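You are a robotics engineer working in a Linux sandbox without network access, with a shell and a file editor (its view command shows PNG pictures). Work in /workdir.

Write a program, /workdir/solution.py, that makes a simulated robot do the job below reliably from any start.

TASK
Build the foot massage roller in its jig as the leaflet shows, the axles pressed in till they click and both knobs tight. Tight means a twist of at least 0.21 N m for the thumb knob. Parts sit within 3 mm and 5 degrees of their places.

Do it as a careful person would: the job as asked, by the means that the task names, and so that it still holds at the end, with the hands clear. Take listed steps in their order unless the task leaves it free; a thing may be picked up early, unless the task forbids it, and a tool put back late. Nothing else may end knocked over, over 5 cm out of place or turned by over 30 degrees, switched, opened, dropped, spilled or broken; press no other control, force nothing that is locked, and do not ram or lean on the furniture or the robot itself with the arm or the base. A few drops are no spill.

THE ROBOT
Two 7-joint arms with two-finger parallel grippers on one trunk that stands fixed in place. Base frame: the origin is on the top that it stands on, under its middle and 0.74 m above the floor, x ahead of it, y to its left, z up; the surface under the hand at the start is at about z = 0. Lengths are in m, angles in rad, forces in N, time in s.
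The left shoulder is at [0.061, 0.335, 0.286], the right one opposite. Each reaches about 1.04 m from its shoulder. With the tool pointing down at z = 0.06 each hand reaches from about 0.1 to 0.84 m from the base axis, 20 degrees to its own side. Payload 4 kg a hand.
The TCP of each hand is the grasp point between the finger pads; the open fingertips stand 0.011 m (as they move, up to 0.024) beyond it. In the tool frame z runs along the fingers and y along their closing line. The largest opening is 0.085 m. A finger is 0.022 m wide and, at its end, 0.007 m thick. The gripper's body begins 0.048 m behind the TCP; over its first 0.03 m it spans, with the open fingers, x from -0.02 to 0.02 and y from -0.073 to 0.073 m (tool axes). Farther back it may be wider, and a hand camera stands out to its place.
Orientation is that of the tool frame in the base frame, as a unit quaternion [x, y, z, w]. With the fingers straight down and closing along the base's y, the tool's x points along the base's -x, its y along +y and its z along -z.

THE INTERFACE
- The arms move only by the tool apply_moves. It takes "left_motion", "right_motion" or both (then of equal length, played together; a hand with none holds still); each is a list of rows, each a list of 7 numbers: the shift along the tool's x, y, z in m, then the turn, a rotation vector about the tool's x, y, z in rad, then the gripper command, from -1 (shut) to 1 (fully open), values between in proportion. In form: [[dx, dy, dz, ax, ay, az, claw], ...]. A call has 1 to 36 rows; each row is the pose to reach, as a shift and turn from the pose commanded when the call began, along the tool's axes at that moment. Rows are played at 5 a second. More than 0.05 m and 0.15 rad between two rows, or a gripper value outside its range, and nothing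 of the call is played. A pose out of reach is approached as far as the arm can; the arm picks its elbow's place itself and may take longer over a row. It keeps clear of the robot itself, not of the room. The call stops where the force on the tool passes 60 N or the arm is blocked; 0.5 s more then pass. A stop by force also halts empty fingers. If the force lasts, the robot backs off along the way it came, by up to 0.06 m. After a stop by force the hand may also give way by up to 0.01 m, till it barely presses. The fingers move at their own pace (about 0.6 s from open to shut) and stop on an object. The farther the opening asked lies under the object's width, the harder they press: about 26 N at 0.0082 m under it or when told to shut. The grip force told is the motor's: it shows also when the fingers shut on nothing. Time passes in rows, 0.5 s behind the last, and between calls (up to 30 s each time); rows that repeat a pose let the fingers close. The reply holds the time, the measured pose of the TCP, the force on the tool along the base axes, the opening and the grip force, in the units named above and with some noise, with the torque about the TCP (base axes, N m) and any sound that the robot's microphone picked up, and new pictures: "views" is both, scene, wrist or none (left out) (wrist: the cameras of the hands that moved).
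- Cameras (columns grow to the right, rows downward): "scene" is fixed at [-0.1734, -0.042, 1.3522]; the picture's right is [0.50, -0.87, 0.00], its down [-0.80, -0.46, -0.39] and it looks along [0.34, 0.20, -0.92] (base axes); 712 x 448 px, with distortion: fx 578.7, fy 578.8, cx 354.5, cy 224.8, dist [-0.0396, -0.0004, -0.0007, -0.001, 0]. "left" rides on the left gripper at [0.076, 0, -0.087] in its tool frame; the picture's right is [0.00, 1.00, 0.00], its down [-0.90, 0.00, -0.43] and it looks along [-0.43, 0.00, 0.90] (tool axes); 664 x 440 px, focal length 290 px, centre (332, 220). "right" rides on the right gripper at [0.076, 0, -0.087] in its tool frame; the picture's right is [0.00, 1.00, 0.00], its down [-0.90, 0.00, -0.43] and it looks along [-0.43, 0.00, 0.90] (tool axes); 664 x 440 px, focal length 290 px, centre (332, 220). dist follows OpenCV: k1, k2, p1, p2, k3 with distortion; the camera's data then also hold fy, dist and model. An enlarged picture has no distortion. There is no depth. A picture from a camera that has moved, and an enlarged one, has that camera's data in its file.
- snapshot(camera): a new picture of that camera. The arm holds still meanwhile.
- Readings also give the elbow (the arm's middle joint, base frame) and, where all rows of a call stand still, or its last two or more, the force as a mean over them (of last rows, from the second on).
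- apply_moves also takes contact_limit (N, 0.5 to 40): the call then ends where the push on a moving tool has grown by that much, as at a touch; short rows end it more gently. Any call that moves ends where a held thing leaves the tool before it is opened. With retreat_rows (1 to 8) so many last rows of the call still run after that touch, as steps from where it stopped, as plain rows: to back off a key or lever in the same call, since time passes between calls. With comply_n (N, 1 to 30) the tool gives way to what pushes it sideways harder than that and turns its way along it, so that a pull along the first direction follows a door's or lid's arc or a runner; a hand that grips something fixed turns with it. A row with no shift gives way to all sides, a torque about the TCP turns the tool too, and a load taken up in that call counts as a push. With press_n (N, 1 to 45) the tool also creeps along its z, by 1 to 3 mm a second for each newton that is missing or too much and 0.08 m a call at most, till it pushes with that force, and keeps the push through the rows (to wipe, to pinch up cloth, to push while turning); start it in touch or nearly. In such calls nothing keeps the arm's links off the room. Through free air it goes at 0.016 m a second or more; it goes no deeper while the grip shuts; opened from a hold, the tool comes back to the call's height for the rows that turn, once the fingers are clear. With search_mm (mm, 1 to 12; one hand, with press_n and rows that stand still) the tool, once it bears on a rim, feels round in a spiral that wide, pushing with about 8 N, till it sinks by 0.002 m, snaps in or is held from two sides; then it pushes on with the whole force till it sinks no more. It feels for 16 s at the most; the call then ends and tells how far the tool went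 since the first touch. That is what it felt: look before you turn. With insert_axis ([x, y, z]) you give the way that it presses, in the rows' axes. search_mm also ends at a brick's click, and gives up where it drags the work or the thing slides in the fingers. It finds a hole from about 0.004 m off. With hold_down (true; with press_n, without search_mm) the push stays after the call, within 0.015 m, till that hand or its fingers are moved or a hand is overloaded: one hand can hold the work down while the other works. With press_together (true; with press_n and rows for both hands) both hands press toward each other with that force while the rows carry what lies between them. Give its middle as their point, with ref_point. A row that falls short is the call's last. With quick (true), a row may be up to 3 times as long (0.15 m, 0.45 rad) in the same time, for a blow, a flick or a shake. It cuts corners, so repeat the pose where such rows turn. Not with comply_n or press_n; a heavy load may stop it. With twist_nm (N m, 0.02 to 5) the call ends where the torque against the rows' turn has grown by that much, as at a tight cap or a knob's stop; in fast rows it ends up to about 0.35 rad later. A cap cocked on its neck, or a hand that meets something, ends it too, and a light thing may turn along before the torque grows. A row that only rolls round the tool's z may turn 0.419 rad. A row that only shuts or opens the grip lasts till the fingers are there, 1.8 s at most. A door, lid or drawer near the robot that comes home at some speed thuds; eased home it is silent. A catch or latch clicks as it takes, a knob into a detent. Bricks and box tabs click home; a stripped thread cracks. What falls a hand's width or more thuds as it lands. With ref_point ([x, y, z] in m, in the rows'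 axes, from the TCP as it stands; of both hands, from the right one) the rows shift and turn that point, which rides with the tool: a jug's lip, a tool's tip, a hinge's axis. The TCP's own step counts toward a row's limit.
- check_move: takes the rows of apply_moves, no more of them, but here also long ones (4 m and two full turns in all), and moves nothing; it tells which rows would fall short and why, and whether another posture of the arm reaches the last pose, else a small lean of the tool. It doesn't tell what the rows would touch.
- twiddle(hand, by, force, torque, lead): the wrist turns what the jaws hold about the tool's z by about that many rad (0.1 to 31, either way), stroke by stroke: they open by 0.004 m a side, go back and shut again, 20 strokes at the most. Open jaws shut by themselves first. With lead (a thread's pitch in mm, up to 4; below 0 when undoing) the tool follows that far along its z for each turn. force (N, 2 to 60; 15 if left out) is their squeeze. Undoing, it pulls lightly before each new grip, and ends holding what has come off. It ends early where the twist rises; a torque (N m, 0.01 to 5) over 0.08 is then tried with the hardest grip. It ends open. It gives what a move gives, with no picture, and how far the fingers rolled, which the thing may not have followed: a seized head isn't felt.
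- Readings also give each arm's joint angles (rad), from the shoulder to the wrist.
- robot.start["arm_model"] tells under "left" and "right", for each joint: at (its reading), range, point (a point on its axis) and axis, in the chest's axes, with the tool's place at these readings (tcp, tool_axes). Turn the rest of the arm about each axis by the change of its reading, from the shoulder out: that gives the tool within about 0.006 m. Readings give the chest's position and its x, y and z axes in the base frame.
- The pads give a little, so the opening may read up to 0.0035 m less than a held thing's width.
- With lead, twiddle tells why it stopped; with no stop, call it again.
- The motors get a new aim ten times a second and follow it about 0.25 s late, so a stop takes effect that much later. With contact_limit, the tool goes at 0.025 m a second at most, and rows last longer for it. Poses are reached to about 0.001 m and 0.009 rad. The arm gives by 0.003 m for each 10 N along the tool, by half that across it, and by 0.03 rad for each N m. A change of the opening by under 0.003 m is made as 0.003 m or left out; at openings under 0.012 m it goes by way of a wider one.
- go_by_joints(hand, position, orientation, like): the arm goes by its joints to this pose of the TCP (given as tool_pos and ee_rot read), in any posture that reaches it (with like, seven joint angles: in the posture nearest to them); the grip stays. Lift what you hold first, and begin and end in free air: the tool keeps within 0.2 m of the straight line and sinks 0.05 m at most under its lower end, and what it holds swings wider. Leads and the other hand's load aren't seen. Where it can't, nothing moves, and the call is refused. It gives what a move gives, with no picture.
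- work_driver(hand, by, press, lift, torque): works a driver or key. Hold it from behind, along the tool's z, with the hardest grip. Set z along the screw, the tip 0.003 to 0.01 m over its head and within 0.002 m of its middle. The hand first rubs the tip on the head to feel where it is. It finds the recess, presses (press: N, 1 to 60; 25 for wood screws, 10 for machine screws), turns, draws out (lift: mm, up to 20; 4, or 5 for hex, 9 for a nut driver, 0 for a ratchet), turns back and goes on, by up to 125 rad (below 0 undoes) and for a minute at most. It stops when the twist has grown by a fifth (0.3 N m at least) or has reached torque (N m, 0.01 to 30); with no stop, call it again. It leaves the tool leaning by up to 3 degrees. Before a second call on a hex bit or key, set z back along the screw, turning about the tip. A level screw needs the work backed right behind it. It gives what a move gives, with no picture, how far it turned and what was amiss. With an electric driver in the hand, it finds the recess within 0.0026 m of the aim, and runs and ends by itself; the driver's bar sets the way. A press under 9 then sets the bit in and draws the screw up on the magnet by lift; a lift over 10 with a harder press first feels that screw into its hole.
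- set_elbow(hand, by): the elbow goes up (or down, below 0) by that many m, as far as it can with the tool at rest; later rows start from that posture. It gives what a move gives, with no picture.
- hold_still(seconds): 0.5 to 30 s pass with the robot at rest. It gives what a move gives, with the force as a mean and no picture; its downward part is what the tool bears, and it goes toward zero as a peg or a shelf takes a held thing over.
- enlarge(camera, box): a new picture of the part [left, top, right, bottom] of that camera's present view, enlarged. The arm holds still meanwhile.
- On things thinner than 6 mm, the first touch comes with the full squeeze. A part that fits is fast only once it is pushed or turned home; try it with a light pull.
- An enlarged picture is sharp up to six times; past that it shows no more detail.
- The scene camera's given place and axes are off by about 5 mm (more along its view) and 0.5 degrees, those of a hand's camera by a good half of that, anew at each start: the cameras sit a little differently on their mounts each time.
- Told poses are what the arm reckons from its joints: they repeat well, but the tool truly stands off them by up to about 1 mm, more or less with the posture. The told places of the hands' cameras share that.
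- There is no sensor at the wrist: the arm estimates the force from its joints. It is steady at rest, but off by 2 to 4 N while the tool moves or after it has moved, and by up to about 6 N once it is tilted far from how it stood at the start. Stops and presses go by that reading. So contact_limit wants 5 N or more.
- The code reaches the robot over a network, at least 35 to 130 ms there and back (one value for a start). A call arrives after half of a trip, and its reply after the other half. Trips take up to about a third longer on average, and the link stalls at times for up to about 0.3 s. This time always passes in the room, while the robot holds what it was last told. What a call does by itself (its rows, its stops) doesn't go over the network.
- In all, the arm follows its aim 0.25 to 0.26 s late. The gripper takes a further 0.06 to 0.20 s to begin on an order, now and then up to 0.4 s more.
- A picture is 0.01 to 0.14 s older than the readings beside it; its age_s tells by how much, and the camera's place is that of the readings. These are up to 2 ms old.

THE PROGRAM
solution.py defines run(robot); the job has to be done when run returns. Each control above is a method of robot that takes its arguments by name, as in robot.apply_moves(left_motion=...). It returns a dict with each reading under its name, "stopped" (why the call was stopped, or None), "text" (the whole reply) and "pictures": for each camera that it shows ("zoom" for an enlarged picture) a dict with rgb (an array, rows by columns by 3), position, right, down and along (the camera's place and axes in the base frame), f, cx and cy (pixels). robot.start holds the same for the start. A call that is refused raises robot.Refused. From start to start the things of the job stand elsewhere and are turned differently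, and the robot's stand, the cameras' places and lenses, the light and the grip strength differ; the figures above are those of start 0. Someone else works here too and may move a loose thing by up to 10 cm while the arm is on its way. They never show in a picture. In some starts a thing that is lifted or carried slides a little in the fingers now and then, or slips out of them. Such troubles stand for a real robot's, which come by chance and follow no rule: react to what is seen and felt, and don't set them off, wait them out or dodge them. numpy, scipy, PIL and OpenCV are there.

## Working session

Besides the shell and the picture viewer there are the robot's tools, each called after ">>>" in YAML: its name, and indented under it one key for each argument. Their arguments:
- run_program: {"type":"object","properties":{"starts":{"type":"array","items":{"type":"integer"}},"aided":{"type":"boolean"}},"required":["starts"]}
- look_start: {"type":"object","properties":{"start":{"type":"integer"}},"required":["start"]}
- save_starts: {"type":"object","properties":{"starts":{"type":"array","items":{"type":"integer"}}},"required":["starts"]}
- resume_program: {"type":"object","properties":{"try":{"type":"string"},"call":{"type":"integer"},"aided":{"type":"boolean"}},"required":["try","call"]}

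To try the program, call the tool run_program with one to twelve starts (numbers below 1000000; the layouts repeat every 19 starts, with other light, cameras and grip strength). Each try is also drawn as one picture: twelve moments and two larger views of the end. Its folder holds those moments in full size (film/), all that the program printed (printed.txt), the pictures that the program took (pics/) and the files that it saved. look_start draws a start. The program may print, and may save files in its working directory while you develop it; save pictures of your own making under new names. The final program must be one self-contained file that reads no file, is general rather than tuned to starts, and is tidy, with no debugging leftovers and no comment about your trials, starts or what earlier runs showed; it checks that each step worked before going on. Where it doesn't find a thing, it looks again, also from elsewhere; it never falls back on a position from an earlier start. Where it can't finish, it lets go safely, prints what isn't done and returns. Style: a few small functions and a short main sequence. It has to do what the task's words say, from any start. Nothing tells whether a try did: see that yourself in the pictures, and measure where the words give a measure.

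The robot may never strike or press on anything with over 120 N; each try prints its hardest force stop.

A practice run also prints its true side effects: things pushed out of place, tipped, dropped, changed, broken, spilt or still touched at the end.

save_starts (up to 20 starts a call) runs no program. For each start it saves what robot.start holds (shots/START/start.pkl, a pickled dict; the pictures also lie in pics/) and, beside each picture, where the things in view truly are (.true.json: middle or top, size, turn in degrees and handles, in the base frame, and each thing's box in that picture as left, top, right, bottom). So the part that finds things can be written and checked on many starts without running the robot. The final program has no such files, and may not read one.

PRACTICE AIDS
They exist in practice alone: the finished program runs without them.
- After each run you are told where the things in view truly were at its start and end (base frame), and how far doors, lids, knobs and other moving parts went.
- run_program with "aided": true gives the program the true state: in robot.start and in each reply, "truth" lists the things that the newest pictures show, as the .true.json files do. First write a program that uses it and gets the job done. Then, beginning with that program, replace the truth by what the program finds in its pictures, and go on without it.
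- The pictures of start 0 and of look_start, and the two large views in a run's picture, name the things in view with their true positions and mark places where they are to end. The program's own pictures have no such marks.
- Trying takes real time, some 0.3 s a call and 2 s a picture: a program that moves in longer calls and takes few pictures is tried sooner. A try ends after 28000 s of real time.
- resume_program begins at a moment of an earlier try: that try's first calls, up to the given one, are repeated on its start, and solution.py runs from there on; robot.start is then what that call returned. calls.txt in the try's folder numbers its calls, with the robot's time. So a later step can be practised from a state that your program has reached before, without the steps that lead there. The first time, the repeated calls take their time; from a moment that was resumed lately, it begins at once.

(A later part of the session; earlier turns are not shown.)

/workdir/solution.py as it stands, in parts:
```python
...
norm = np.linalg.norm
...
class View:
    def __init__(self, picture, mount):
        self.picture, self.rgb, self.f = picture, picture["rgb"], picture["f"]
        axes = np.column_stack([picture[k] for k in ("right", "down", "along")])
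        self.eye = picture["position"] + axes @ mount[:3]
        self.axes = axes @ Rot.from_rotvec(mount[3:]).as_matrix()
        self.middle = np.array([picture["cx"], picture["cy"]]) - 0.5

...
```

View /workdir/dev/m1.png

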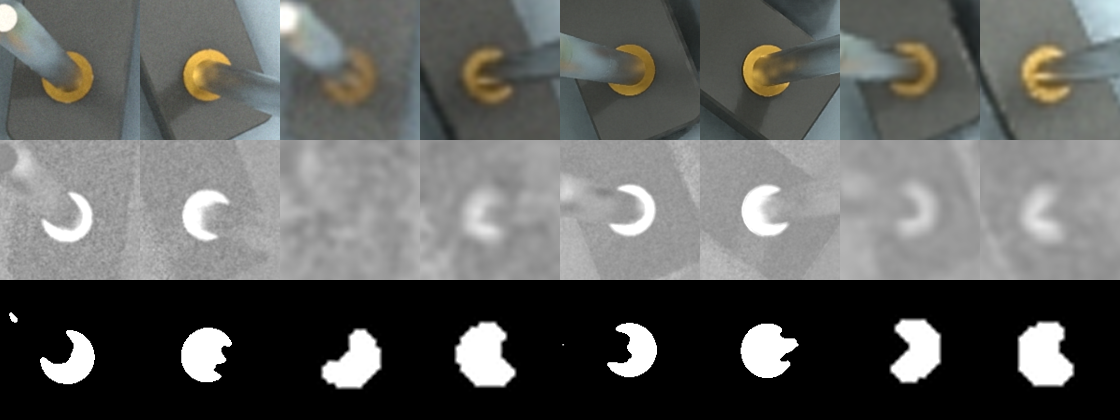

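```bash
cd /workdir && df -h . | tail -1 && mkdir -p old && cp src/*.py old/ && rm src/*.py && cat > src/a_geom.py <<'E'
"""Build the foot massage roller in its jig.

Each hand first measures the jig with its own camera. From then on all places are in the jig's frame: the origin is
on the table under the middle of the base panel, y runs along that panel and z is up. Lengths are in m.
"""
from dataclasses import dataclass, replace

import cv2
import numpy as np
from numpy.linalg import norm
from scipy import ndimage
from scipy.optimize import least_squares
from scipy.spatial.transform import Rotation as Rot

UP = np.array([0.0, 0.0, 1.0])

# The kit
BOARD_TOP, BASE_TOP, PANEL_REST, ROD_TOP = 0.014, 0.030, 0.042, 0.166
AXLE_HOLES = np.array([[0.011, y, 0] for y in (0.046, 0, -0.046)])
ROD_HOLES = np.array([[-0.004, y, 0] for y in (0.094, -0.094)])
PANEL_HOLES = np.vstack([AXLE_HOLES, ROD_HOLES])
RACK_HOLES = np.array([[0.055, y, BASE_TOP] for y in (-0.2, -0.265, -0.33)])

# The robot
EYE = np.array([0.076, 0, -0.087])
WRIST = 0.31


class Stuck(Exception):
    """The job cannot go on."""


@dataclass(eq=False)
class Shape:
    """A kind of part. Heights run along its axis from its middle; an axle's middle is that of its collar."""
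    name: str
    foot: float
    top: float
    width: float
    hold: float  # the height at which the fingers take it
    rings: list  # (height, radius) of the circles whose hull is its wooden or brass outline


def mirrored(*rings):
    return [(side * height, radius) for height, radius in rings for side in (1, -1)]


STUDDED = Shape("studded roller", 0.0177, 0.0177, 0.036, 0, mirrored((0.0177, 0.0138), (0.0144, 0.0168), (0.0094, 0.0182)))
RIBBED = Shape("ribbed roller", 0.0133, 0.0133, 0.036, 0, mirrored((0.0133, 0.0135), (0.0085, 0.018)))
KNOB = Shape("knob", 0.011, 0.011, 0.03, 0, [(0.0073, 0.0134), (0.002, 0.0144), (-0.0113, 0.0142)])
SLEEVE = Shape("sleeve", 0.055, 0.055, 0.02, 0.03, mirrored((0.055, 0.0095)))
AXLE = Shape("axle", 0.0125, 0.1195, 0.01, 0.078, mirrored((0.0012, 0.008)))
PANEL = Shape("panel", 0.008, 0.008, 0.052, 0, [])


@dataclass(eq=False)
class Part:
    shape: Shape
    middle: np.ndarray
    frame: Rot = Rot.identity()
    pale: bool = False

    @property
    def axis(self):
        return self.frame.apply(UP)


# ---------------------------------------------------------------- geometry

def unit(v):
    return v / np.maximum(norm(v, axis=-1, keepdims=True), 1e-12)


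def wrap(angle):
    return (angle + np.pi) % (2 * np.pi) - np.pi


def bearing(v):
    return np.arctan2(v[..., 1], v[..., 0])


def swing(a, b):
    """The shortest turn that takes direction a to b."""
    c = np.cross(a, b)
    return Rot.from_rotvec(unit(c) * np.arctan2(norm(c), a @ b))


def along(axis):
    """A frame with its z on this axis and its y level."""
    return Rot.from_euler("ZY", [np.arctan2(axis[1], axis[0]), np.arctan2(norm(axis[:2]), axis[2])])


def tool(heading, lean=0.0):
    """The tool pointing down with its camera toward heading, and the wrist leaning that way."""
    return Rot.from_euler("ZYX", [heading, lean, np.pi])


def at_height(p, z):
    return np.array([p[0], p[1], z])


def laid(pose, points, z):
    """Points of a flat thing that lies at (x, y, yaw) and this height."""
    return Rot.from_euler("z", pose[2]).apply(points) + at_height(pose, z)


E
cat > src/b_see.py <<'E'
# ---------------------------------------------------------------- seeing

class View:
    """A picture of a hand's camera, placed by what that hand knows of its camera's mount and of the jig."""

    def __init__(self, picture, mount, jig=np.zeros(3), gain=None):
        self.picture, self.rgb, self.f = picture, picture["rgb"], picture["f"]
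        axes = np.column_stack([picture[k] for k in ("right", "down", "along")])
        back = Rot.from_euler("z", -jig[2]).as_matrix()
        self.eye = back @ (picture["position"] + axes @ mount[:3] - at_height(jig, 0))
        self.axes = back @ axes @ Rot.from_rotvec(mount[3:]).as_matrix()
        self.middle = np.array([picture["cx"], picture["cy"]]) - 0.5
        self.size = np.array(self.rgb.shape[1::-1])
        if gain is not None:
            self.find_wood(gain)

    def find_wood(self, gain):
        """Map the hues, and how many pixels each pixel lies inside the edge of wood or brass."""
        log = np.log(cv2.GaussianBlur((self.rgb * gain).astype(np.float32), (0, 0), 0.8) + 4)
        self.red, yellow = log[..., 0] - log[..., 1], log[..., 1] - log[..., 2]
        self.pale = yellow - 1.4 * self.red
        mask = cv2.medianBlur(((self.red > -0.06) & (self.red + yellow > 0.14)).astype(np.uint8), 3)
        _, labels, stats, _ = cv2.connectedComponentsWithStats(1 - mask)
        mask[stats[labels, cv2.CC_STAT_AREA] < (0.015 * self.f / self.eye[2]) ** 2] = 1
        inside, outside = (cv2.distanceTransform(m, cv2.DIST_L2, 5).clip(0, 999) for m in (mask, 1 - mask))
        self.wood = cv2.GaussianBlur(inside - outside + 0.5 - mask, (0, 0), 1)

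    def pixels(self, points):
        d = (points - self.eye) @ self.axes
        return d[..., :2] / np.maximum(d[..., 2:], 1e-3) * self.f + self.middle

    def on_level(self, pixels, z):
        rays = (pixels - self.middle) / self.f @ self.axes[:, :2].T + self.axes[:, 2]
        return self.eye + rays * (z - self.eye[2]) / np.minimum(rays[..., 2:], -1e-3)

    def shows(self, points):
        """Whether the points are in the picture and not behind the open fingers."""
        u = self.pixels(points)
        right, down = np.moveaxis((u - self.middle) / self.f, -1, 0)
        return np.all((u > 5) & (u < self.size - 6), axis=-1) & ((down < 0.14) | (abs(right) < 0.28) & (down < 0.55))

    def sample(self, image, points):
        u = self.pixels(points)
        return ndimage.map_coordinates(image, [u[..., 1], u[..., 0]], order=1, mode="nearest")


def dark_spots(view):
    """The pixels of what looks like holes in a panel."""
    red = cv2.GaussianBlur(view.rgb[..., 0].astype(np.float32), (0, 0), 0.6) + 1
    k = int(view.f * 0.02 / view.eye[2]) | 1
    around = cv2.morphologyEx(red, cv2.MORPH_CLOSE, cv2.getStructuringElement(cv2.MORPH_ELLIPSE, (k, k)))
    weight = np.clip((0.8 - red / around) / 0.4, 0, 1)
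    labels, n = ndimage.label(ndimage.binary_dilation(weight > 0.5))
    area = ndimage.sum(weight, labels, range(1, n + 1)) / k ** 2
    keep = 1 + np.flatnonzero((area > 0.06) & (area < 0.9))
    return np.array(ndimage.center_of_mass(weight, labels, keep)).reshape(-1, 2)[:, ::-1]


def hole_rows(view, z):
    """The (x, y, yaw) of each panel whose top is at this height, with its number of empty rod holes."""
    points = view.on_level(dark_spots(view), z)
    rows = []
    for a, b in zip(*np.nonzero(abs(norm(points[:, None] - points, axis=2) - 0.092) < 0.007)):
        yaw = bearing(points[a] - points[b]) - np.pi / 2
        pose = at_height((points[a] + points[b]) / 2 - laid([0, 0, yaw], AXLE_HOLES[1], 0), wrap(yaw))
        miss = norm(laid(pose, PANEL_HOLES, z)[:, None] - points, axis=2).min(1)
        if miss[1] < 0.002:
            rows.append((pose, np.sum(miss[3:] < 0.008)))
    return sorted(rows, key=lambda row: row[0][0])


def hole_misses(view, spots, holes):
    d = view.pixels(holes)[:, None] - spots
    return d[range(len(d)), norm(d, axis=2).argmin(1)].ravel()


def fit_holes(misses, x):
    """The x with the least misses in pixels, and their typical size."""
    for scale in (6, 2, 0.5):
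        fit = least_squares(misses, x, loss="cauchy", f_scale=scale, x_scale=0.003)
        x = fit.x
    return x, np.median(abs(fit.fun))


def fit_mount(views, jig, panel):
    """Fit the camera's mount (6 numbers), the jig (3) and the loose panel (3) to the holes in these views."""
    spots = [dark_spots(view) for view in views]

    def misses(x):
        holes = np.vstack([laid(x[6:9], AXLE_HOLES, BASE_TOP), laid(x[9:], PANEL_HOLES, PANEL_REST)])
        seen = [hole_misses(View(view.picture, x[:6]), s, holes) for view, s in zip(views, spots)]
        return np.concatenate([x[:3] * 30, x[3:6] * 20, *seen])

    return fit_holes(misses, np.r_[np.zeros(6), jig, panel])


def outline(shape, middle, axis, eye):
    """Evenly spaced points on the part's outline as seen from eye."""
    height, radius = np.array(shape.rings).T
    ray, turn = unit(middle - eye), np.linspace(0, 2 * np.pi, 33)[:, None]
    side = unit(np.array([-ray[2], 0, ray[0]]))
    normals = np.cos(turn) * side + np.sin(turn) * np.cross(ray, side) - ray * radius.max() / norm(middle - eye)
    across = normals - np.outer(normals @ axis, axis)
    k = np.argmax(np.outer(normals @ axis, height) + np.outer(norm(across, axis=1), radius), axis=1)
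    corners = middle + np.outer(height[k], axis) + unit(across) * radius[k, None]
    run = np.r_[0, np.cumsum(norm(np.diff(corners, axis=0), axis=1))]
    return np.column_stack([np.interp(np.arange(96) / 96 * run[-1], run, c) for c in corners.T])


def outline_misses(views, shape, middle, axis):
    """By how many mm the outline's points lie inside the wood, for each view."""
    return np.array([view.sample(view.wood, outline(shape, middle, axis, view.eye))
                     * 1000 * ((middle - view.eye) @ view.axes[:, 2]) / view.f for view in views])


def fit_outline(views, part):
    """Shift and tilt the part till its outline lies on the wood's edge."""
    frame = part.frame.as_matrix()

    def pose(x):
        return part.middle + x[:3] / 1000, unit(frame @ [x[3] / 20, x[4] / 20, 1])

    def misses(x):
        return outline_misses(views, part.shape, *pose(x)).ravel()

    x = np.zeros(5)
    for scale in (8, 6, 4, 3, 2, 2, 2, 2, 2, 2):
        miss = misses(x)
        slope = np.column_stack([misses(x + step) - miss for step in np.eye(5) * 0.3]) / 0.3
        weighted = slope.T / (1 + (miss / scale) ** 2) ** 2
        x -= np.linalg.solve(weighted @ slope + 0.5 * np.eye(5), weighted @ miss)
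    middle, axis = pose(x)
    return replace(part, middle=middle, frame=along(axis))


def wood_spots(views, centre):
    """The places near centre where the views agree that something wooden lies on the table."""
    steps = np.arange(-0.3, 0.3, 0.002)
    grid = centre + np.stack(np.meshgrid(steps, steps, 0.018, indexing="ij"), -1)[:, :, 0]
    sight = np.array([view.shows(grid) for view in views])
    wood = np.array([view.sample(view.wood, grid) > -1 for view in views]) & sight
    ground = np.array([view.sample(view.red, grid) < -0.08 for view in views]) & sight & ~wood
    solid = (wood.sum(0) >= np.maximum(2, 0.5 * sight.sum(0))) & ~ground.any(0)
    thick = ndimage.gaussian_filter(ndimage.distance_transform_edt(solid), 1) * 0.002
    return grid[(thick == ndimage.maximum_filter(thick, 11)) & (thick > 0.007) & (thick < 0.03)]


E
cat > src/c_hand.py <<'E'
# ---------------------------------------------------------------- one arm

class Hand:
    def __init__(self, robot, side):
        self.robot, self.side, self.sign = robot, side, 1 if side == "left" else -1
        self.mount, self.jig, self.gain, self.width = np.zeros(6), np.zeros(3), None, 0.085
        self.read(robot.start)

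    def read(self, reply):
        back, origin = Rot.from_euler("z", -self.jig[2]), at_height(self.jig, 0)
        self.reply, self.gap = reply, reply[self.side + "_finger_gap"]
        self.shoulder = back.apply([0.06, 0.33 * self.sign, 0.286] - origin)
        self.pos = back.apply(reply[self.side + "_tool_pos"] - origin)
        self.rot = back * Rot.from_quat(reply[self.side + "_ee_rot"])
        self.roll = -self.sign * reply[self.side + "_joint angles"][6]
        return reply

    def rows(self, poses):
        back, claw = self.rot.inv(), self.width / 0.0425 - 1
        rows = [np.r_[back.apply(pos - self.pos), (back * rot).as_rotvec(), claw].tolist() for pos, rot in poses]
        return {self.side + "_motion": rows}

    def play(self, poses, **options):
        """Go through the poses; False if the move was stopped."""
        return not any(self.read(self.robot.apply_moves(**self.rows(poses[k:k + 36]), **options))["stopped"]
                       for k in range(0, len(poses), 36))

    def polar(self, pos, rot, roll=0.0):
        """A pose as bearing and distance from the shoulder, height, heading (the one nearest this roll) and lean."""
        lean, out = swing(-UP, rot.apply(UP)), pos - self.shoulder
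        near = bearing(out - WRIST * rot.apply(UP)) + roll
        heading = near + wrap(bearing((lean.inv() * rot).apply([1, 0, 0])) - near)
        return np.r_[bearing(out), norm(out[:2]), pos[2], heading, lean.as_rotvec()]

    def travel(self, pos, rot):
        """Swing round the shoulder to a pose, rolling the way that the last joint can go."""
        a, b = self.polar(self.pos, self.rot, self.roll), self.polar(pos, rot)
        d = b - a
        n = 1 + int(max(norm(d[:3] * [max(a[1], b[1]), 1, 1]) / 0.045, (abs(d[3]) + norm(d[4:])) / 0.14))
        return self.play([(laid([*self.shoulder[:2], v[0]], [v[1], 0, 0], v[2]), Rot.from_rotvec(v[4:]) * tool(v[3]))
                          for v in np.linspace(a, b, n + 1)[1:]])

    def park(self):
        self.travel(self.shoulder + [0.12, 0.3 * self.sign, 0.06], tool(1.2 * self.sign + np.clip(self.roll, -2, 2)))

    def aim_camera(self, eye, target):
        """Bring the camera to eye, or as near as the arm's own base lets it, with target above the fingers."""
        out = bearing(eye - self.shoulder)
        eye = laid([*self.shoulder[:2], out], [np.clip(norm((eye - self.shoulder)[:2]), 0.18, 0.5), 0, 0], eye[2])
        rot = tool(out + np.clip(wrap(np.pi - out), -2.6, 2.6))
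        rot = swing(rot.apply([-0.2, 0, 0.98]), unit(target - eye)) * rot
        self.width = 0.085
        self.travel(eye - rot.apply(EYE), rot)

    def look(self):
        picture = self.robot.snapshot(camera=self.side)["pictures"][self.side]
        return View(picture, self.mount, self.jig, self.gain)

    def look_closely(self, wide, point, span):
        """Enlarge the present wide view to about span round the point."""
        share = span * wide.f / ((point - wide.eye) @ wide.axes[:, 2]) / wide.size[1]
        half = wide.size / 2 * np.clip(share, 1 / 6, 0.9)
        middle = np.clip(wide.pixels(point), half, wide.size - half)
        reply = self.robot.enlarge(camera=self.side, box=[int(v) for v in (*(middle - half), *(middle + half))])
        return View(reply["pictures"]["zoom"], self.mount, self.jig, self.gain)


E
cat > dev/collect.py <<'E'
import pickle
def pack(v):
    p=dict(v.picture); p['rgb']=cv2.imencode('.png',p['rgb'])[1]; return p
def calibrate(hand, jig, panel):
    out, views = at_height((jig + panel) / 2, 0) - hand.shoulder, []
    way = np.copysign(1, hand.roll)
    for roll, z, side in ((2.4, 0.23, 0), (0.8, 0.33, 0.06), (-0.8, 0.23, 0), (-2.4, 0.33, -0.06)):
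        pos = laid([*hand.shoulder[:2], bearing(out)], [min(norm(out[:2]), 0.8 - 0.6 * z), side * way, 0], z)
        hand.travel(pos, tool(bearing(out) + way * roll))
        views.append(hand.look())
    x, miss = fit_mount(views, jig, panel)
    print(hand.side,(x*1000).round(1).tolist(),miss)
    board = laid(x[6:9], np.linspace([0.075, -0.12, 0], [0.075, 0.12, 0], 30), BOARD_TOP)
    blue = np.median(np.vstack([v.rgb[tuple(v.pixels(board[v.shows(board)]).astype(int).T[::-1])] for v in views]), 0)
    hand.mount, hand.jig, hand.gain = x[:6], x[6:9], np.array([0.86, 1, 1.08]) * blue[1] / blue
    hand.read(hand.reply)
    return x
def run(robot):
    H=[Hand(robot,s) for s in ('right','left')]; R,L=H; rec=[]
    L.park()
    R.aim_camera(np.array([0.25,0.1,0.42]),np.array([0.33,0.14,0]))
    v=R.look()
    jig=[p for p,n in hole_rows(v,BASE_TOP) if abs(p[2])<1.5 and n<2][0]; panel=[p for p,n in hole_rows(v,PANEL_REST) if n==2][0]
    T={}
    for h in H:
        x=calibrate(h,jig,panel); jig,panel=x[6:9],x[9:]
        centre=np.array([0.05,0.29*h.sign,0]); eyes=centre+np.array([[-0.02,-0.22*h.sign,0.44],[-0.12,0,0.48],[0.14,0.06*h.sign,0.44],[-0.04,0.24*h.sign,0.42]])
        W=[]
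        for e in eyes:
            h.aim_camera(e,centre); r=robot.snapshot(camera=h.side); W.append(View(r['pictures'][h.side],h.mount,h.jig,h.gain)); print(h.reply['stopped'],(W[-1].eye-e).round(3),h.reply[h.side+'_joint angles'],h.reply['time'])
            for t in r['truth']: T[t['name'],tuple(t['centre'])]=t
        spots=list(RACK_HOLES) if h is R else []
        for p in wood_spots(W,centre):
            if abs(p[1])>0.125 and abs(p[1])<0.43 and p[0]<0.26 and all(norm((p-q)[:2])>0.016 for q in spots): spots.append(p)
        Z=[[] for p in spots]; print(len(spots))
        for e in eyes[::-1]:
            h.aim_camera(e,centre); w=h.look()
            for p,z in zip(spots,Z):
                if w.shows(p): z.append(pack(h.look_closely(w,p+[0,0,0.015],0.13)))
        rec.append(dict(side=h.side,cal=(h.mount,h.jig,h.gain),wide=[pack(w) for w in W],spots=spots,zoom=Z))
        h.park()
    pickle.dump((rec,list(T.values())),open('views.pkl','wb'))
    print(' '*3000)
E
cat src/*.py dev/collect.py > solution.py; python -c "import solution"
```

```text
/dev/vda        252G  1.8G   80G   3% /
```

>>> run_program:
  starts: [20,21,22,23,24,26,29,30,31,33,34,25]
  aided: true

```text
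start 20: the program ran to its end; ended at 112 s after 116 calls; force stops 0; side effects: none; picture: runs/010_start20/film.png
truly, at the start (base frame, m): side panel middle [0.417, 0.188, 0.034], turned -90.0 degrees; pale studded roller middle [0.159, 0.507, 0.018], turned 146.0 degrees; dark studded roller middle [0.489, 0.51, 0.032], turned 78.0 degrees; dark ribbed roller middle [0.352, 0.429, 0.027], turned -114.0 degrees; pale ribbed roller middle [0.265, 0.377, 0.027], turned 58.0 degrees; pale ribbed roller middle [0.454, 0.578, 0.027], turned 87.0 degrees; dark ribbed roller middle [0.232, 0.46, 0.027], turned 20.0 degrees; pale studded roller middle [0.376, 0.556, 0.032], turned -115.0 degrees; dark studded roller middle [0.157, 0.355, 0.017], turned -90.0 degrees; pale studded roller middle [0.474, 0.438, 0.032], turned 84.0 degrees; spacer sleeve middle [0.412, -0.032, 0.069], turned -90.0 degrees; spacer sleeve middle [0.412, -0.112, 0.069], turned -90.0 degrees; roller axle middle [0.327, -0.012, 0.085], turned -90.0 degrees; roller axle middle [0.327, -0.077, 0.085], turned -90.0 degrees; roller axle middle [0.327, -0.142, 0.085], turned -90.0 degrees; thumb knob middle [0.158, -0.021, 0.011], turned 165.0 degrees
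truly, at the end (base frame, m): side panel middle [0.417, 0.188, 0.034], turned -90.0 degrees; pale studded roller middle [0.159, 0.507, 0.018], turned 146.0 degrees; dark studded roller middle [0.489, 0.51, 0.032], turned 78.0 degrees; pale studded roller middle [0.181, 0.598, 0.024], turned -111.0 degrees; dark ribbed roller middle [0.352, 0.429, 0.027], turned -114.0 degrees; pale ribbed roller middle [0.265, 0.377, 0.027], turned 58.0 degrees; pale ribbed roller middle [0.454, 0.578, 0.027], turned 87.0 degrees; dark ribbed roller middle [0.232, 0.46, 0.027], turned 20.0 degrees; pale studded roller middle [0.376, 0.556, 0.032], turned -115.0 degrees; dark studded roller middle [0.157, 0.355, 0.017], turned -90.0 degrees; pale studded roller middle [0.474, 0.438, 0.032], turned 84.0 degrees; spacer sleeve middle [0.412, -0.032, 0.069], turned -90.0 degrees; spacer sleeve middle [0.412, -0.112, 0.069], turned -90.0 degrees; roller axle middle [0.327, -0.012, 0.085], turned -90.0 degrees; roller axle middle [0.327, -0.077, 0.085], turned -90.0 degrees; roller axle middle [0.327, -0.142, 0.085], turned -90.0 degrees

start 21: the program ran to its end; ended at 118 s after 121 calls; force stops 0; side effects: none; picture: runs/010_start21/film.png
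truly, at the start (base frame, m): side panel middle [0.367, 0.238, 0.034], turned -90.0 degrees; pale studded roller middle [0.123, 0.635, 0.018], turned -177.0 degrees; dark studded roller middle [0.433, 0.473, 0.032], turned -128.0 degrees; dark ribbed roller middle [0.321, 0.474, 0.027], turned 28.0 degrees; pale ribbed roller middle [0.272, 0.414, 0.027], turned -90.0 degrees; pale ribbed roller middle [0.324, 0.532, 0.027], turned -82.0 degrees; dark ribbed roller middle [0.222, 0.566, 0.027], turned -108.0 degrees; pale studded roller middle [0.326, 0.612, 0.032], turned -32.0 degrees; pale studded roller middle [0.401, 0.612, 0.032], turned -47.0 degrees; spacer sleeve middle [0.362, 0.018, 0.069], turned -90.0 degrees; spacer sleeve middle [0.362, -0.062, 0.069], turned -90.0 degrees; roller axle middle [0.277, 0.038, 0.085], turned -90.0 degrees; roller axle middle [0.277, -0.027, 0.085], turned -90.0 degrees; roller axle middle [0.277, -0.092, 0.085], turned -90.0 degrees; thumb knob middle [0.114, -0.07, 0.011], turned 58.0 degrees; thumb knob middle [0.211, -0.174, 0.025], turned 31.0 degrees
truly, at the end (base frame, m): side panel middle [0.367, 0.238, 0.034], turned -90.0 degrees; pale studded roller middle [0.123, 0.635, 0.018], turned -177.0 degrees; dark studded roller middle [0.433, 0.473, 0.032], turned -128.0 degrees; pale studded roller middle [0.192, 0.482, 0.032], turned -90.0 degrees; dark ribbed roller middle [0.321, 0.474, 0.027], turned 28.0 degrees; pale ribbed roller middle [0.272, 0.414, 0.027], turned -90.0 degrees; pale ribbed roller middle [0.324, 0.532, 0.027], turned -82.0 degrees; dark ribbed roller middle [0.222, 0.566, 0.027], turned -108.0 degrees; pale studded roller middle [0.326, 0.612, 0.032], turned -32.0 degrees; dark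 studded roller middle [0.125, 0.408, 0.018], turned 158.0 degrees; pale studded roller middle [0.401, 0.612, 0.032], turned -47.0 degrees; spacer sleeve middle [0.362, 0.018, 0.069], turned -90.0 degrees; spacer sleeve middle [0.362, -0.062, 0.069], turned -90.0 degrees; roller axle middle [0.277, 0.038, 0.085], turned -90.0 degrees; roller axle middle [0.277, -0.027, 0.085], turned -90.0 degrees; roller axle middle [0.277, -0.092, 0.085], turned -90.0 degrees

start 22: the program ran to its end; ended at 115 s after 121 calls; force stops 0; side effects: none; picture: runs/010_start22/film.png
truly, at the start (base frame, m): side panel middle [0.417, 0.088, 0.034], turned -90.0 degrees; pale studded roller middle [0.176, 0.474, 0.018], turned -136.0 degrees; dark studded roller middle [0.475, 0.356, 0.032], turned 32.0 degrees; pale studded roller middle [0.166, 0.324, 0.017], turned 81.0 degrees; dark ribbed roller middle [0.38, 0.353, 0.027], turned 61.0 degrees; pale ribbed roller middle [0.281, 0.25, 0.027], turned 149.0 degrees; pale ribbed roller middle [0.406, 0.435, 0.027], turned -172.0 degrees; dark ribbed roller middle [0.3, 0.363, 0.027], turned -68.0 degrees; pale studded roller middle [0.323, 0.435, 0.032], turned -91.0 degrees; dark studded roller middle [0.214, 0.243, 0.032], turned 95.0 degrees; pale studded roller middle [0.489, 0.417, 0.032], turned -109.0 degrees; spacer sleeve middle [0.412, -0.132, 0.069], turned -90.0 degrees; spacer sleeve middle [0.412, -0.212, 0.069], turned -90.0 degrees; roller axle middle [0.327, -0.112, 0.085], turned -90.0 degrees; roller axle middle [0.327, -0.177, 0.085], turned -90.0 degrees; roller axle middle [0.327, -0.242, 0.085], turned -90.0 degrees
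truly, at the end (base frame, m): side panel middle [0.417, 0.088, 0.034], turned -90.0 degrees; pale studded roller middle [0.176, 0.474, 0.018], turned -136.0 degrees; dark studded roller middle [0.475, 0.356, 0.032], turned 32.0 degrees; pale studded roller middle [0.166, 0.324, 0.017], turned 81.0 degrees; dark ribbed roller middle [0.38, 0.353, 0.027], turned 61.0 degrees; pale ribbed roller middle [0.281, 0.25, 0.027], turned 149.0 degrees; pale ribbed roller middle [0.406, 0.435, 0.027], turned -172.0 degrees; dark ribbed roller middle [0.3, 0.363, 0.027], turned -68.0 degrees; pale studded roller middle [0.323, 0.435, 0.032], turned -91.0 degrees; dark studded roller middle [0.214, 0.243, 0.032], turned 95.0 degrees; pale studded roller middle [0.489, 0.417, 0.032], turned -109.0 degrees; spacer sleeve middle [0.412, -0.132, 0.069], turned -90.0 degrees; spacer sleeve middle [0.412, -0.212, 0.069], turned -90.0 degrees; roller axle middle [0.327, -0.112, 0.085], turned -90.0 degrees; roller axle middle [0.327, -0.177, 0.085], turned -90.0 degrees; roller axle middle [0.327, -0.242, 0.085], turned -90.0 degrees

start 23: the program ran to its end; ended at 115 s after 117 calls; force stops 0; side effects: none; picture: runs/010_start23/film.png
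truly, at the start (base frame, m): side panel middle [0.417, 0.188, 0.034], turned -90.0 degrees; pale studded roller middle [0.283, 0.577, 0.032], turned -164.0 degrees; dark studded roller middle [0.387, 0.541, 0.032], turned 176.0 degrees; pale studded roller middle [0.151, 0.441, 0.018], turned 159.0 degrees; dark ribbed roller middle [0.367, 0.476, 0.027], turned 162.0 degrees; pale ribbed roller middle [0.31, 0.344, 0.027], turned -176.0 degrees; pale ribbed roller middle [0.449, 0.579, 0.027], turned -74.0 degrees; pale studded roller middle [0.448, 0.49, 0.032], turned 82.0 degrees; dark studded roller middle [0.178, 0.365, 0.018], turned 116.0 degrees; pale studded roller middle [0.352, 0.597, 0.032], turned -97.0 degrees; spacer sleeve middle [0.412, -0.032, 0.069], turned -90.0 degrees; spacer sleeve middle [0.412, -0.112, 0.069], turned -90.0 degrees; roller axle middle [0.327, -0.012, 0.085], turned -90.0 degrees; roller axle middle [0.327, -0.077, 0.085], turned -90.0 degrees; roller axle middle [0.327, -0.142, 0.085], turned -90.0 degrees; thumb knob middle [0.258, -0.175, 0.025], turned 99.0 degrees
truly, at the end (base frame, m): side panel middle [0.417, 0.188, 0.034], turned -90.0 degrees; pale studded roller middle [0.283, 0.577, 0.032], turned -164.0 degrees; dark studded roller middle [0.387, 0.541, 0.032], turned 176.0 degrees; pale studded roller middle [0.151, 0.441, 0.018], turned 159.0 degrees; dark ribbed roller middle [0.367, 0.476, 0.027], turned 162.0 degrees; pale ribbed roller middle [0.31, 0.344, 0.027], turned -176.0 degrees; pale ribbed roller middle [0.449, 0.579, 0.027], turned -74.0 degrees; dark ribbed roller middle [0.163, 0.543, 0.013], turned 54.0 degrees; pale studded roller middle [0.448, 0.49, 0.032], turned 82.0 degrees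; dark studded roller middle [0.178, 0.365, 0.018], turned 116.0 degrees; pale studded roller middle [0.352, 0.597, 0.032], turned -97.0 degrees; spacer sleeve middle [0.412, -0.032, 0.069], turned -90.0 degrees; spacer sleeve middle [0.412, -0.112, 0.069], turned -90.0 degrees; roller axle middle [0.327, -0.012, 0.085], turned -90.0 degrees; roller axle middle [0.327, -0.077, 0.085], turned -90.0 degrees; roller axle middle [0.327, -0.142, 0.085], turned -90.0 degrees

start 24: the program ran to its end; ended at 114 s after 120 calls; force stops 0; side effects: none; picture: runs/010_start24/film.png
truly, at the start (base frame, m): side panel middle [0.417, 0.188, 0.034], turned -90.0 degrees; pale studded roller middle [0.161, 0.543, 0.017], turned 89.0 degrees; dark studded roller middle [0.428, 0.442, 0.032], turned 8.0 degrees; pale studded roller middle [0.163, 0.429, 0.017], turned -87.0 degrees; dark ribbed roller middle [0.336, 0.416, 0.027], turned -1.0 degrees; pale ribbed roller middle [0.322, 0.364, 0.027], turned -90.0 degrees; pale ribbed roller middle [0.44, 0.593, 0.027], turned 98.0 degrees; dark ribbed roller middle [0.272, 0.461, 0.027], turned 127.0 degrees; pale studded roller middle [0.36, 0.565, 0.032], turned 70.0 degrees; dark studded roller middle [0.155, 0.361, 0.018], turned 127.0 degrees; pale studded roller middle [0.476, 0.499, 0.032], turned -34.0 degrees; spacer sleeve middle [0.412, -0.032, 0.069], turned -90.0 degrees; spacer sleeve middle [0.412, -0.112, 0.069], turned -90.0 degrees; roller axle middle [0.327, -0.012, 0.085], turned -90.0 degrees; roller axle middle [0.327, -0.077, 0.085], turned -90.0 degrees; roller axle middle [0.327, -0.142, 0.085], turned -90.0 degrees
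truly, at the end (base frame, m): side panel middle [0.417, 0.188, 0.034], turned -90.0 degrees; pale studded roller middle [0.161, 0.543, 0.017], turned 89.0 degrees; dark studded roller middle [0.428, 0.442, 0.032], turned 8.0 degrees; pale studded roller middle [0.163, 0.429, 0.017], turned -87.0 degrees; dark ribbed roller middle [0.336, 0.416, 0.027], turned -1.0 degrees; pale ribbed roller middle [0.322, 0.364, 0.027], turned -90.0 degrees; pale ribbed roller middle [0.44, 0.593, 0.027], turned 98.0 degrees; dark ribbed roller middle [0.272, 0.461, 0.027], turned 127.0 degrees; pale studded roller middle [0.36, 0.565, 0.032], turned 70.0 degrees; dark studded roller middle [0.155, 0.361, 0.018], turned 127.0 degrees; pale studded roller middle [0.476, 0.499, 0.032], turned -34.0 degrees; spacer sleeve middle [0.412, -0.032, 0.069], turned -90.0 degrees; spacer sleeve middle [0.412, -0.112, 0.069], turned -90.0 degrees; roller axle middle [0.327, -0.012, 0.085], turned -90.0 degrees; roller axle middle [0.327, -0.077, 0.085], turned -90.0 degrees; roller axle middle [0.327, -0.142, 0.085], turned -90.0 degrees

start 26: the program ran to its end; ended at 90 s after 106 calls; force stops 0; side effects: none; picture: runs/010_start26/film.png
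truly, at the start (base frame, m): side panel middle [0.417, 0.188, 0.034], turned -90.0 degrees; pale studded roller middle [0.161, 0.523, 0.018], turned -121.0 degrees; dark studded roller middle [0.409, 0.57, 0.032], turned 90.0 degrees; pale studded roller middle [0.214, 0.414, 0.032], turned 163.0 degrees; dark ribbed roller middle [0.449, 0.424, 0.027], turned 60.0 degrees; pale ribbed roller middle [0.322, 0.364, 0.027], turned -90.0 degrees; pale ribbed roller middle [0.354, 0.574, 0.027], turned -65.0 degrees; dark ribbed roller middle [0.239, 0.598, 0.027], turned -173.0 degrees; pale studded roller middle [0.467, 0.508, 0.032], turned 39.0 degrees; dark studded roller middle [0.167, 0.351, 0.017], turned -92.0 degrees; pale studded roller middle [0.322, 0.432, 0.032], turned -90.0 degrees; spacer sleeve middle [0.412, -0.032, 0.069], turned -90.0 degrees; spacer sleeve middle [0.412, -0.112, 0.069], turned -90.0 degrees; roller axle middle [0.327, -0.012, 0.085], turned -90.0 degrees; roller axle middle [0.327, -0.077, 0.085], turned -90.0 degrees; roller axle middle [0.327, -0.142, 0.085], turned -90.0 degrees
truly, at the end (base frame, m): side panel middle [0.417, 0.188, 0.034], turned -90.0 degrees; pale studded roller middle [0.161, 0.523, 0.018], turned -121.0 degrees; dark studded roller middle [0.409, 0.57, 0.032], turned 90.0 degrees; pale studded roller middle [0.214, 0.414, 0.032], turned 163.0 degrees; pale ribbed roller middle [0.322, 0.364, 0.027], turned -90.0 degrees; pale ribbed roller middle [0.354, 0.574, 0.027], turned -65.0 degrees; dark ribbed roller middle [0.239, 0.598, 0.027], turned -173.0 degrees; pale studded roller middle [0.467, 0.508, 0.032], turned 39.0 degrees; dark studded roller middle [0.167, 0.351, 0.017], turned -92.0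 degrees; pale studded roller middle [0.322, 0.432, 0.032], turned -90.0 degrees; spacer sleeve middle [0.412, -0.032, 0.069], turned -90.0 degrees; spacer sleeve middle [0.412, -0.112, 0.069], turned -90.0 degrees; thumb knob middle [0.156, -0.09, 0.011], turned -155.0 degrees; thumb knob middle [0.156, -0.019, 0.011], turned 150.0 degrees; shipping label middle [0.24, -0.685, 0.075], turned -90.0 degrees; blue sleep shorts middle [0.307, -0.444, 0.032], its own corners (two of the hem, then the upper outer ends) [[0.355, -0.484, 0.001], [0.335, -0.374, 0.001], [0.358, -0.357, 0.026], [0.398, -0.487, 0.005]], the middle of its top edge [0.315, -0.359, 0.045], 19% lying open

start 29: the program ran to its end; ended at 113 s after 116 calls; force stops 0; side effects: none; picture: runs/010_start29/film.png
truly, at the start (base frame, m): side panel middle [0.417, 0.288, 0.034], turned -90.0 degrees; pale studded roller middle [0.298, 0.504, 0.032], turned -144.0 degrees; dark studded roller middle [0.493, 0.564, 0.032], turned 27.0 degrees; pale studded roller middle [0.292, 0.613, 0.032], turned -96.0 degrees; dark ribbed roller middle [0.43, 0.544, 0.027], turned 113.0 degrees; pale ribbed roller middle [0.303, 0.441, 0.027], turned 76.0 degrees; pale ribbed roller middle [0.385, 0.615, 0.027], turned 78.0 degrees; dark ribbed roller middle [0.169, 0.616, 0.013], turned 23.0 degrees; pale studded roller middle [0.373, 0.695, 0.032], turned -112.0 degrees; dark studded roller middle [0.145, 0.447, 0.018], turned -5.0 degrees; pale studded roller middle [0.358, 0.545, 0.032], turned -78.0 degrees; spacer sleeve middle [0.412, 0.068, 0.069], turned -90.0 degrees; spacer sleeve middle [0.412, -0.012, 0.069], turned -90.0 degrees; roller axle middle [0.327, 0.088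, 0.085], turned -90.0 degrees; roller axle middle [0.327, 0.023, 0.085], turned -90.0 degrees; roller axle middle [0.327, -0.042, 0.085], turned -90.0 degrees
truly, at the end (base frame, m): side panel middle [0.417, 0.288, 0.034], turned -90.0 degrees; pale studded roller middle [0.298, 0.504, 0.032], turned -144.0 degrees; dark studded roller middle [0.493, 0.564, 0.032], turned 27.0 degrees; pale studded roller middle [0.292, 0.613, 0.032], turned -96.0 degrees; dark ribbed roller middle [0.43, 0.544, 0.027], turned 113.0 degrees; pale ribbed roller middle [0.303, 0.441, 0.027], turned 76.0 degrees; pale ribbed roller middle [0.385, 0.615, 0.027], turned 78.0 degrees; dark ribbed roller middle [0.169, 0.616, 0.013], turned 23.0 degrees; pale studded roller middle [0.373, 0.695, 0.032], turned -112.0 degrees; dark studded roller middle [0.145, 0.447, 0.018], turned -5.0 degrees; pale studded roller middle [0.358, 0.545, 0.032], turned -78.0 degrees; spacer sleeve middle [0.412, -0.012, 0.069], turned -90.0 degrees; roller axle middle [0.327, 0.088, 0.085], turned -90.0 degrees; roller axle middle [0.327, 0.023, 0.085], turned -90.0 degrees; roller axle middle [0.327, -0.042, 0.085], turned -90.0 degrees; thumb knob middle [0.252, -0.107, 0.025], turned -2.0 degrees

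start 30: the program ran to its end; ended at 111 s after 117 calls; force stops 0; side effects: none; picture: runs/010_start30/film.png
truly, at the start (base frame, m): side panel middle [0.417, 0.188, 0.034], turned -90.0 degrees; dark studded roller middle [0.322, 0.5, 0.032], turned -90.0 degrees; dark ribbed roller middle [0.498, 0.436, 0.027], turned 110.0 degrees; pale ribbed roller middle [0.322, 0.364, 0.027], turned -90.0 degrees; pale ribbed roller middle [0.458, 0.518, 0.027], turned 30.0 degrees; dark ribbed roller middle [0.266, 0.446, 0.027], turned -126.0 degrees; pale studded roller middle [0.402, 0.459, 0.032], turned 68.0 degrees; dark studded roller middle [0.203, 0.345, 0.032], turned -57.0 degrees; pale studded roller middle [0.38, 0.58, 0.032], turned -164.0 degrees; spacer sleeve middle [0.412, -0.032, 0.069], turned -90.0 degrees; spacer sleeve middle [0.412, -0.112, 0.069], turned -90.0 degrees; roller axle middle [0.327, -0.012, 0.085], turned -90.0 degrees; roller axle middle [0.327, -0.077, 0.085], turned -90.0 degrees; roller axle middle [0.327, -0.142, 0.085], turned -90.0 degrees; thumb knob middle [0.188, -0.16, 0.017], turned 85.0 degrees; thumb knob middle [0.275, -0.091, 0.025], turned -5.0 degrees
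truly, at the end (base frame, m): side panel middle [0.417, 0.188, 0.034], turned -90.0 degrees; pale studded roller middle [0.174, 0.498, 0.018], turned 72.0 degrees; dark studded roller middle [0.322, 0.5, 0.032], turned -90.0 degrees; pale studded roller middle [0.166, 0.591, 0.018], turned -56.0 degrees; dark ribbed roller middle [0.498, 0.436, 0.027], turned 110.0 degrees; pale ribbed roller middle [0.322, 0.364, 0.027], turned -90.0 degrees; pale ribbed roller middle [0.458, 0.518, 0.027], turned 30.0 degrees; dark ribbed roller middle [0.266, 0.446, 0.027], turned -126.0 degrees; pale studded roller middle [0.402, 0.459, 0.032], turned 68.0 degrees; dark studded roller middle [0.203, 0.345, 0.032], turned -57.0 degrees; pale studded roller middle [0.38, 0.58, 0.032], turned -164.0 degrees; spacer sleeve middle [0.412, -0.032, 0.069], turned -90.0 degrees; spacer sleeve middle [0.412, -0.112, 0.069], turned -90.0 degrees; roller axle middle [0.327, -0.012, 0.085], turned -90.0 degrees; roller axle middle [0.327, -0.077, 0.085], turned -90.0 degrees; roller axle middle [0.327, -0.142, 0.085], turned -90.0 degrees

start 31: the program ran to its end; ended at 127 s after 118 calls; force stops 0; side effects: none; picture: runs/010_start31/film.png
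truly, at the start (base frame, m): side panel middle [0.417, 0.088, 0.034], turned -90.0 degrees; pale studded roller middle [0.276, 0.488, 0.032], turned 34.0 degrees; dark studded roller middle [0.333, 0.241, 0.032], turned 23.0 degrees; pale studded roller middle [0.175, 0.349, 0.018], turned -59.0 degrees; dark ribbed roller middle [0.482, 0.439, 0.027], turned 127.0 degrees; pale ribbed roller middle [0.152, 0.279, 0.013], turned 9.0 degrees; pale ribbed roller middle [0.399, 0.427, 0.027], turned 170.0 degrees; dark ribbed roller middle [0.181, 0.483, 0.013], turned -15.0 degrees; pale studded roller middle [0.47, 0.325, 0.032], turned 44.0 degrees; dark studded roller middle [0.263, 0.244, 0.032], turned 64.0 degrees; pale studded roller middle [0.335, 0.381, 0.032], turned 11.0 degrees; spacer sleeve middle [0.412, -0.132, 0.069], turned -90.0 degrees; spacer sleeve middle [0.412, -0.212, 0.069], turned -90.0 degrees; roller axle middle [0.327, -0.112, 0.085], turned -90.0 degrees; roller axle middle [0.327, -0.177, 0.085], turned -90.0 degrees; roller axle middle [0.327, -0.242, 0.085], turned -90.0 degrees
truly, at the end (base frame, m): side panel middle [0.417, 0.088, 0.034], turned -90.0 degrees; pale studded roller middle [0.276, 0.488, 0.032], turned 34.0 degrees; dark studded roller middle [0.333, 0.241, 0.032], turned 23.0 degrees; pale studded roller middle [0.175, 0.349, 0.018], turned -59.0 degrees; dark ribbed roller middle [0.482, 0.439, 0.027], turned 127.0 degrees; pale ribbed roller middle [0.152, 0.279, 0.013], turned 9.0 degrees; pale ribbed roller middle [0.399, 0.427, 0.027], turned 170.0 degrees; dark ribbed roller middle [0.181, 0.483, 0.013], turned -15.0 degrees; pale studded roller middle [0.47, 0.325, 0.032], turned 44.0 degrees; dark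 studded roller middle [0.263, 0.244, 0.032], turned 64.0 degrees; pale studded roller middle [0.335, 0.381, 0.032], turned 11.0 degrees; spacer sleeve middle [0.412, -0.132, 0.069], turned -90.0 degrees; spacer sleeve middle [0.412, -0.212, 0.069], turned -90.0 degrees; roller axle middle [0.327, -0.112, 0.085], turned -90.0 degrees; roller axle middle [0.327, -0.177, 0.085], turned -90.0 degrees; roller axle middle [0.327, -0.242, 0.085], turned -90.0 degrees

start 33: the program ran to its end; ended at 128 s after 124 calls; force stops 0; side effects: none; picture: runs/010_start33/film.png
truly, at the start (base frame, m): side panel middle [0.367, 0.238, 0.034], turned -90.0 degrees; pale studded roller middle [0.115, 0.487, 0.018], turned -6.0 degrees; dark studded roller middle [0.272, 0.55, 0.032], turned -90.0 degrees; pale studded roller middle [0.154, 0.651, 0.032], turned 139.0 degrees; dark ribbed roller middle [0.296, 0.497, 0.027], turned -173.0 degrees; pale ribbed roller middle [0.252, 0.427, 0.027], turned 33.0 degrees; pale ribbed roller middle [0.341, 0.597, 0.027], turned -162.0 degrees; dark ribbed roller middle [0.118, 0.561, 0.013], turned -119.0 degrees; pale studded roller middle [0.272, 0.618, 0.032], turned -90.0 degrees; dark studded roller middle [0.122, 0.401, 0.018], turned 123.0 degrees; pale studded roller middle [0.415, 0.502, 0.032], turned 179.0 degrees; spacer sleeve middle [0.362, 0.018, 0.069], turned -90.0 degrees; spacer sleeve middle [0.362, -0.062, 0.069], turned -90.0 degrees; roller axle middle [0.277, 0.038, 0.085], turned -90.0 degrees; roller axle middle [0.277, -0.027, 0.085], turned -90.0 degrees; roller axle middle [0.277, -0.092, 0.085], turned -90.0 degrees
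truly, at the end (base frame, m): side panel middle [0.367, 0.238, 0.034], turned -90.0 degrees; pale studded roller middle [0.115, 0.487, 0.018], turned -6.0 degrees; dark studded roller middle [0.272, 0.55, 0.032], turned -90.0 degrees; pale studded roller middle [0.154, 0.651, 0.032], turned 139.0 degrees; dark ribbed roller middle [0.296, 0.497, 0.027], turned -173.0 degrees; pale ribbed roller middle [0.252, 0.427, 0.027], turned 33.0 degrees; pale ribbed roller middle [0.341, 0.597, 0.027], turned -162.0 degrees; dark ribbed roller middle [0.118, 0.561, 0.013], turned -119.0 degrees; pale studded roller middle [0.272, 0.618, 0.032], turned -90.0 degrees; dark studded roller middle [0.122, 0.401, 0.018], turned 123.0 degrees; pale studded roller middle [0.415, 0.502, 0.032], turned 179.0 degrees; spacer sleeve middle [0.362, 0.018, 0.069], turned -90.0 degrees; spacer sleeve middle [0.362, -0.062, 0.069], turned -90.0 degrees; roller axle middle [0.277, -0.027, 0.085], turned -90.0 degrees; roller axle middle [0.277, -0.092, 0.085], turned -90.0 degrees; thumb knob middle [0.174, -0.14, 0.025], turned -90.0 degrees

start 34: the program ran to its end; ended at 118 s after 121 calls; force stops 0; side effects: none; picture: runs/010_start34/film.png
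truly, at the start (base frame, m): side panel middle [0.367, 0.138, 0.034], turned -90.0 degrees; dark studded roller middle [0.272, 0.45, 0.032], turned -90.0 degrees; dark ribbed roller middle [0.349, 0.424, 0.027], turned -27.0 degrees; pale ribbed roller middle [0.272, 0.314, 0.027], turned -90.0 degrees; pale ribbed roller middle [0.41, 0.489, 0.027], turned -92.0 degrees; pale studded roller middle [0.429, 0.429, 0.032], turned -7.0 degrees; dark studded roller middle [0.205, 0.291, 0.032], turned -121.0 degrees; pale studded roller middle [0.272, 0.382, 0.032], turned -90.0 degrees; spacer sleeve middle [0.362, -0.082, 0.069], turned -90.0 degrees; spacer sleeve middle [0.362, -0.162, 0.069], turned -90.0 degrees; roller axle middle [0.277, -0.062, 0.085], turned -90.0 degrees; roller axle middle [0.277, -0.127, 0.085], turned -90.0 degrees; roller axle middle [0.277, -0.192, 0.085], turned -90.0 degrees; thumb knob middle [0.12, -0.171, 0.011], turned -179.0 degrees; thumb knob middle [0.183, -0.107, 0.025], turned -60.0 degrees; roller work board middle [0.307, 0.138, 0.018], turned -90.0 degrees
truly, at the end (base frame, m): side panel middle [0.367, 0.138, 0.034], turned -90.0 degrees; pale studded roller middle [0.127, 0.529, 0.018], turned 118.0 degrees; dark studded roller middle [0.272, 0.45, 0.032], turned -90.0 degrees; pale studded roller middle [0.195, 0.486, 0.032], turned -123.0 degrees; dark ribbed roller middle [0.349, 0.424, 0.027], turned -27.0 degrees; pale ribbed roller middle [0.272, 0.314, 0.027], turned -90.0 degrees; pale ribbed roller middle [0.41, 0.489, 0.027], turned -92.0 degrees; dark ribbed roller middle [0.257, 0.547, 0.027], turned 140.0 degrees; pale studded roller middle [0.429, 0.429, 0.032], turned -7.0 degrees; dark studded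 roller middle [0.205, 0.291, 0.032], turned -121.0 degrees; pale studded roller middle [0.272, 0.382, 0.032], turned -90.0 degrees; spacer sleeve middle [0.362, -0.082, 0.069], turned -90.0 degrees; spacer sleeve middle [0.362, -0.162, 0.069], turned -90.0 degrees; roller axle middle [0.277, -0.062, 0.085], turned -90.0 degrees; roller axle middle [0.277, -0.127, 0.085], turned -90.0 degrees; roller axle middle [0.277, -0.192, 0.085], turned -90.0 degrees

start 25: the program ran to its end; ended at 128 s after 123 calls; force stops 0; side effects: none; picture: runs/010_start25/film.png
truly, at the start (base frame, m): side panel middle [0.417, -0.012, 0.034], turned -90.0 degrees; pale studded roller middle [0.164, 0.238, 0.018], turned 115.0 degrees; dark studded roller middle [0.494, 0.214, 0.032], turned 44.0 degrees; pale studded roller middle [0.222, 0.314, 0.032], turned -132.0 degrees; dark ribbed roller middle [0.355, 0.323, 0.027], turned 114.0 degrees; pale ribbed roller middle [0.269, 0.151, 0.027], turned 159.0 degrees; pale ribbed roller middle [0.463, 0.299, 0.027], turned 18.0 degrees; dark ribbed roller middle [0.151, 0.347, 0.013], turned -29.0 degrees; pale studded roller middle [0.43, 0.36, 0.032], turned -167.0 degrees; dark studded roller middle [0.16, 0.2, 0.017], turned 96.0 degrees; pale studded roller middle [0.357, 0.384, 0.032], turned 96.0 degrees; spacer sleeve middle [0.412, -0.232, 0.069], turned -90.0 degrees; spacer sleeve middle [0.412, -0.312, 0.069], turned -90.0 degrees; roller axle middle [0.327, -0.212, 0.085], turned -90.0 degrees; roller axle middle [0.327, -0.277, 0.085], turned -90.0 degrees; roller axle middle [0.327, -0.342, 0.085], turned -90.0 degrees
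truly, at the end (base frame, m): side panel middle [0.417, -0.012, 0.034], turned -90.0 degrees; pale studded roller middle [0.164, 0.238, 0.018], turned 115.0 degrees; dark studded roller middle [0.494, 0.214, 0.032], turned 44.0 degrees; pale studded roller middle [0.222, 0.314, 0.032], turned -132.0 degrees; dark ribbed roller middle [0.355, 0.323, 0.027], turned 114.0 degrees; pale ribbed roller middle [0.269, 0.151, 0.027], turned 159.0 degrees; pale ribbed roller middle [0.463, 0.299, 0.027], turned 18.0 degrees; dark ribbed roller middle [0.151, 0.347, 0.013], turned -29.0 degrees; pale studded roller middle [0.43, 0.36, 0.032], turned -167.0 degrees; dark studded roller middle [0.16, 0.2, 0.017], turned 96.0 degrees; pale studded roller middle [0.357, 0.384, 0.032], turned 96.0 degrees; spacer sleeve middle [0.412, -0.232, 0.069], turned -90.0 degrees; spacer sleeve middle [0.412, -0.312, 0.069], turned -90.0 degrees; roller axle middle [0.327, -0.212, 0.085], turned -90.0 degrees; roller axle middle [0.327, -0.277, 0.085], turned -90.0 degrees; roller axle middle [0.327, -0.342, 0.085], turned -90.0 degrees
```

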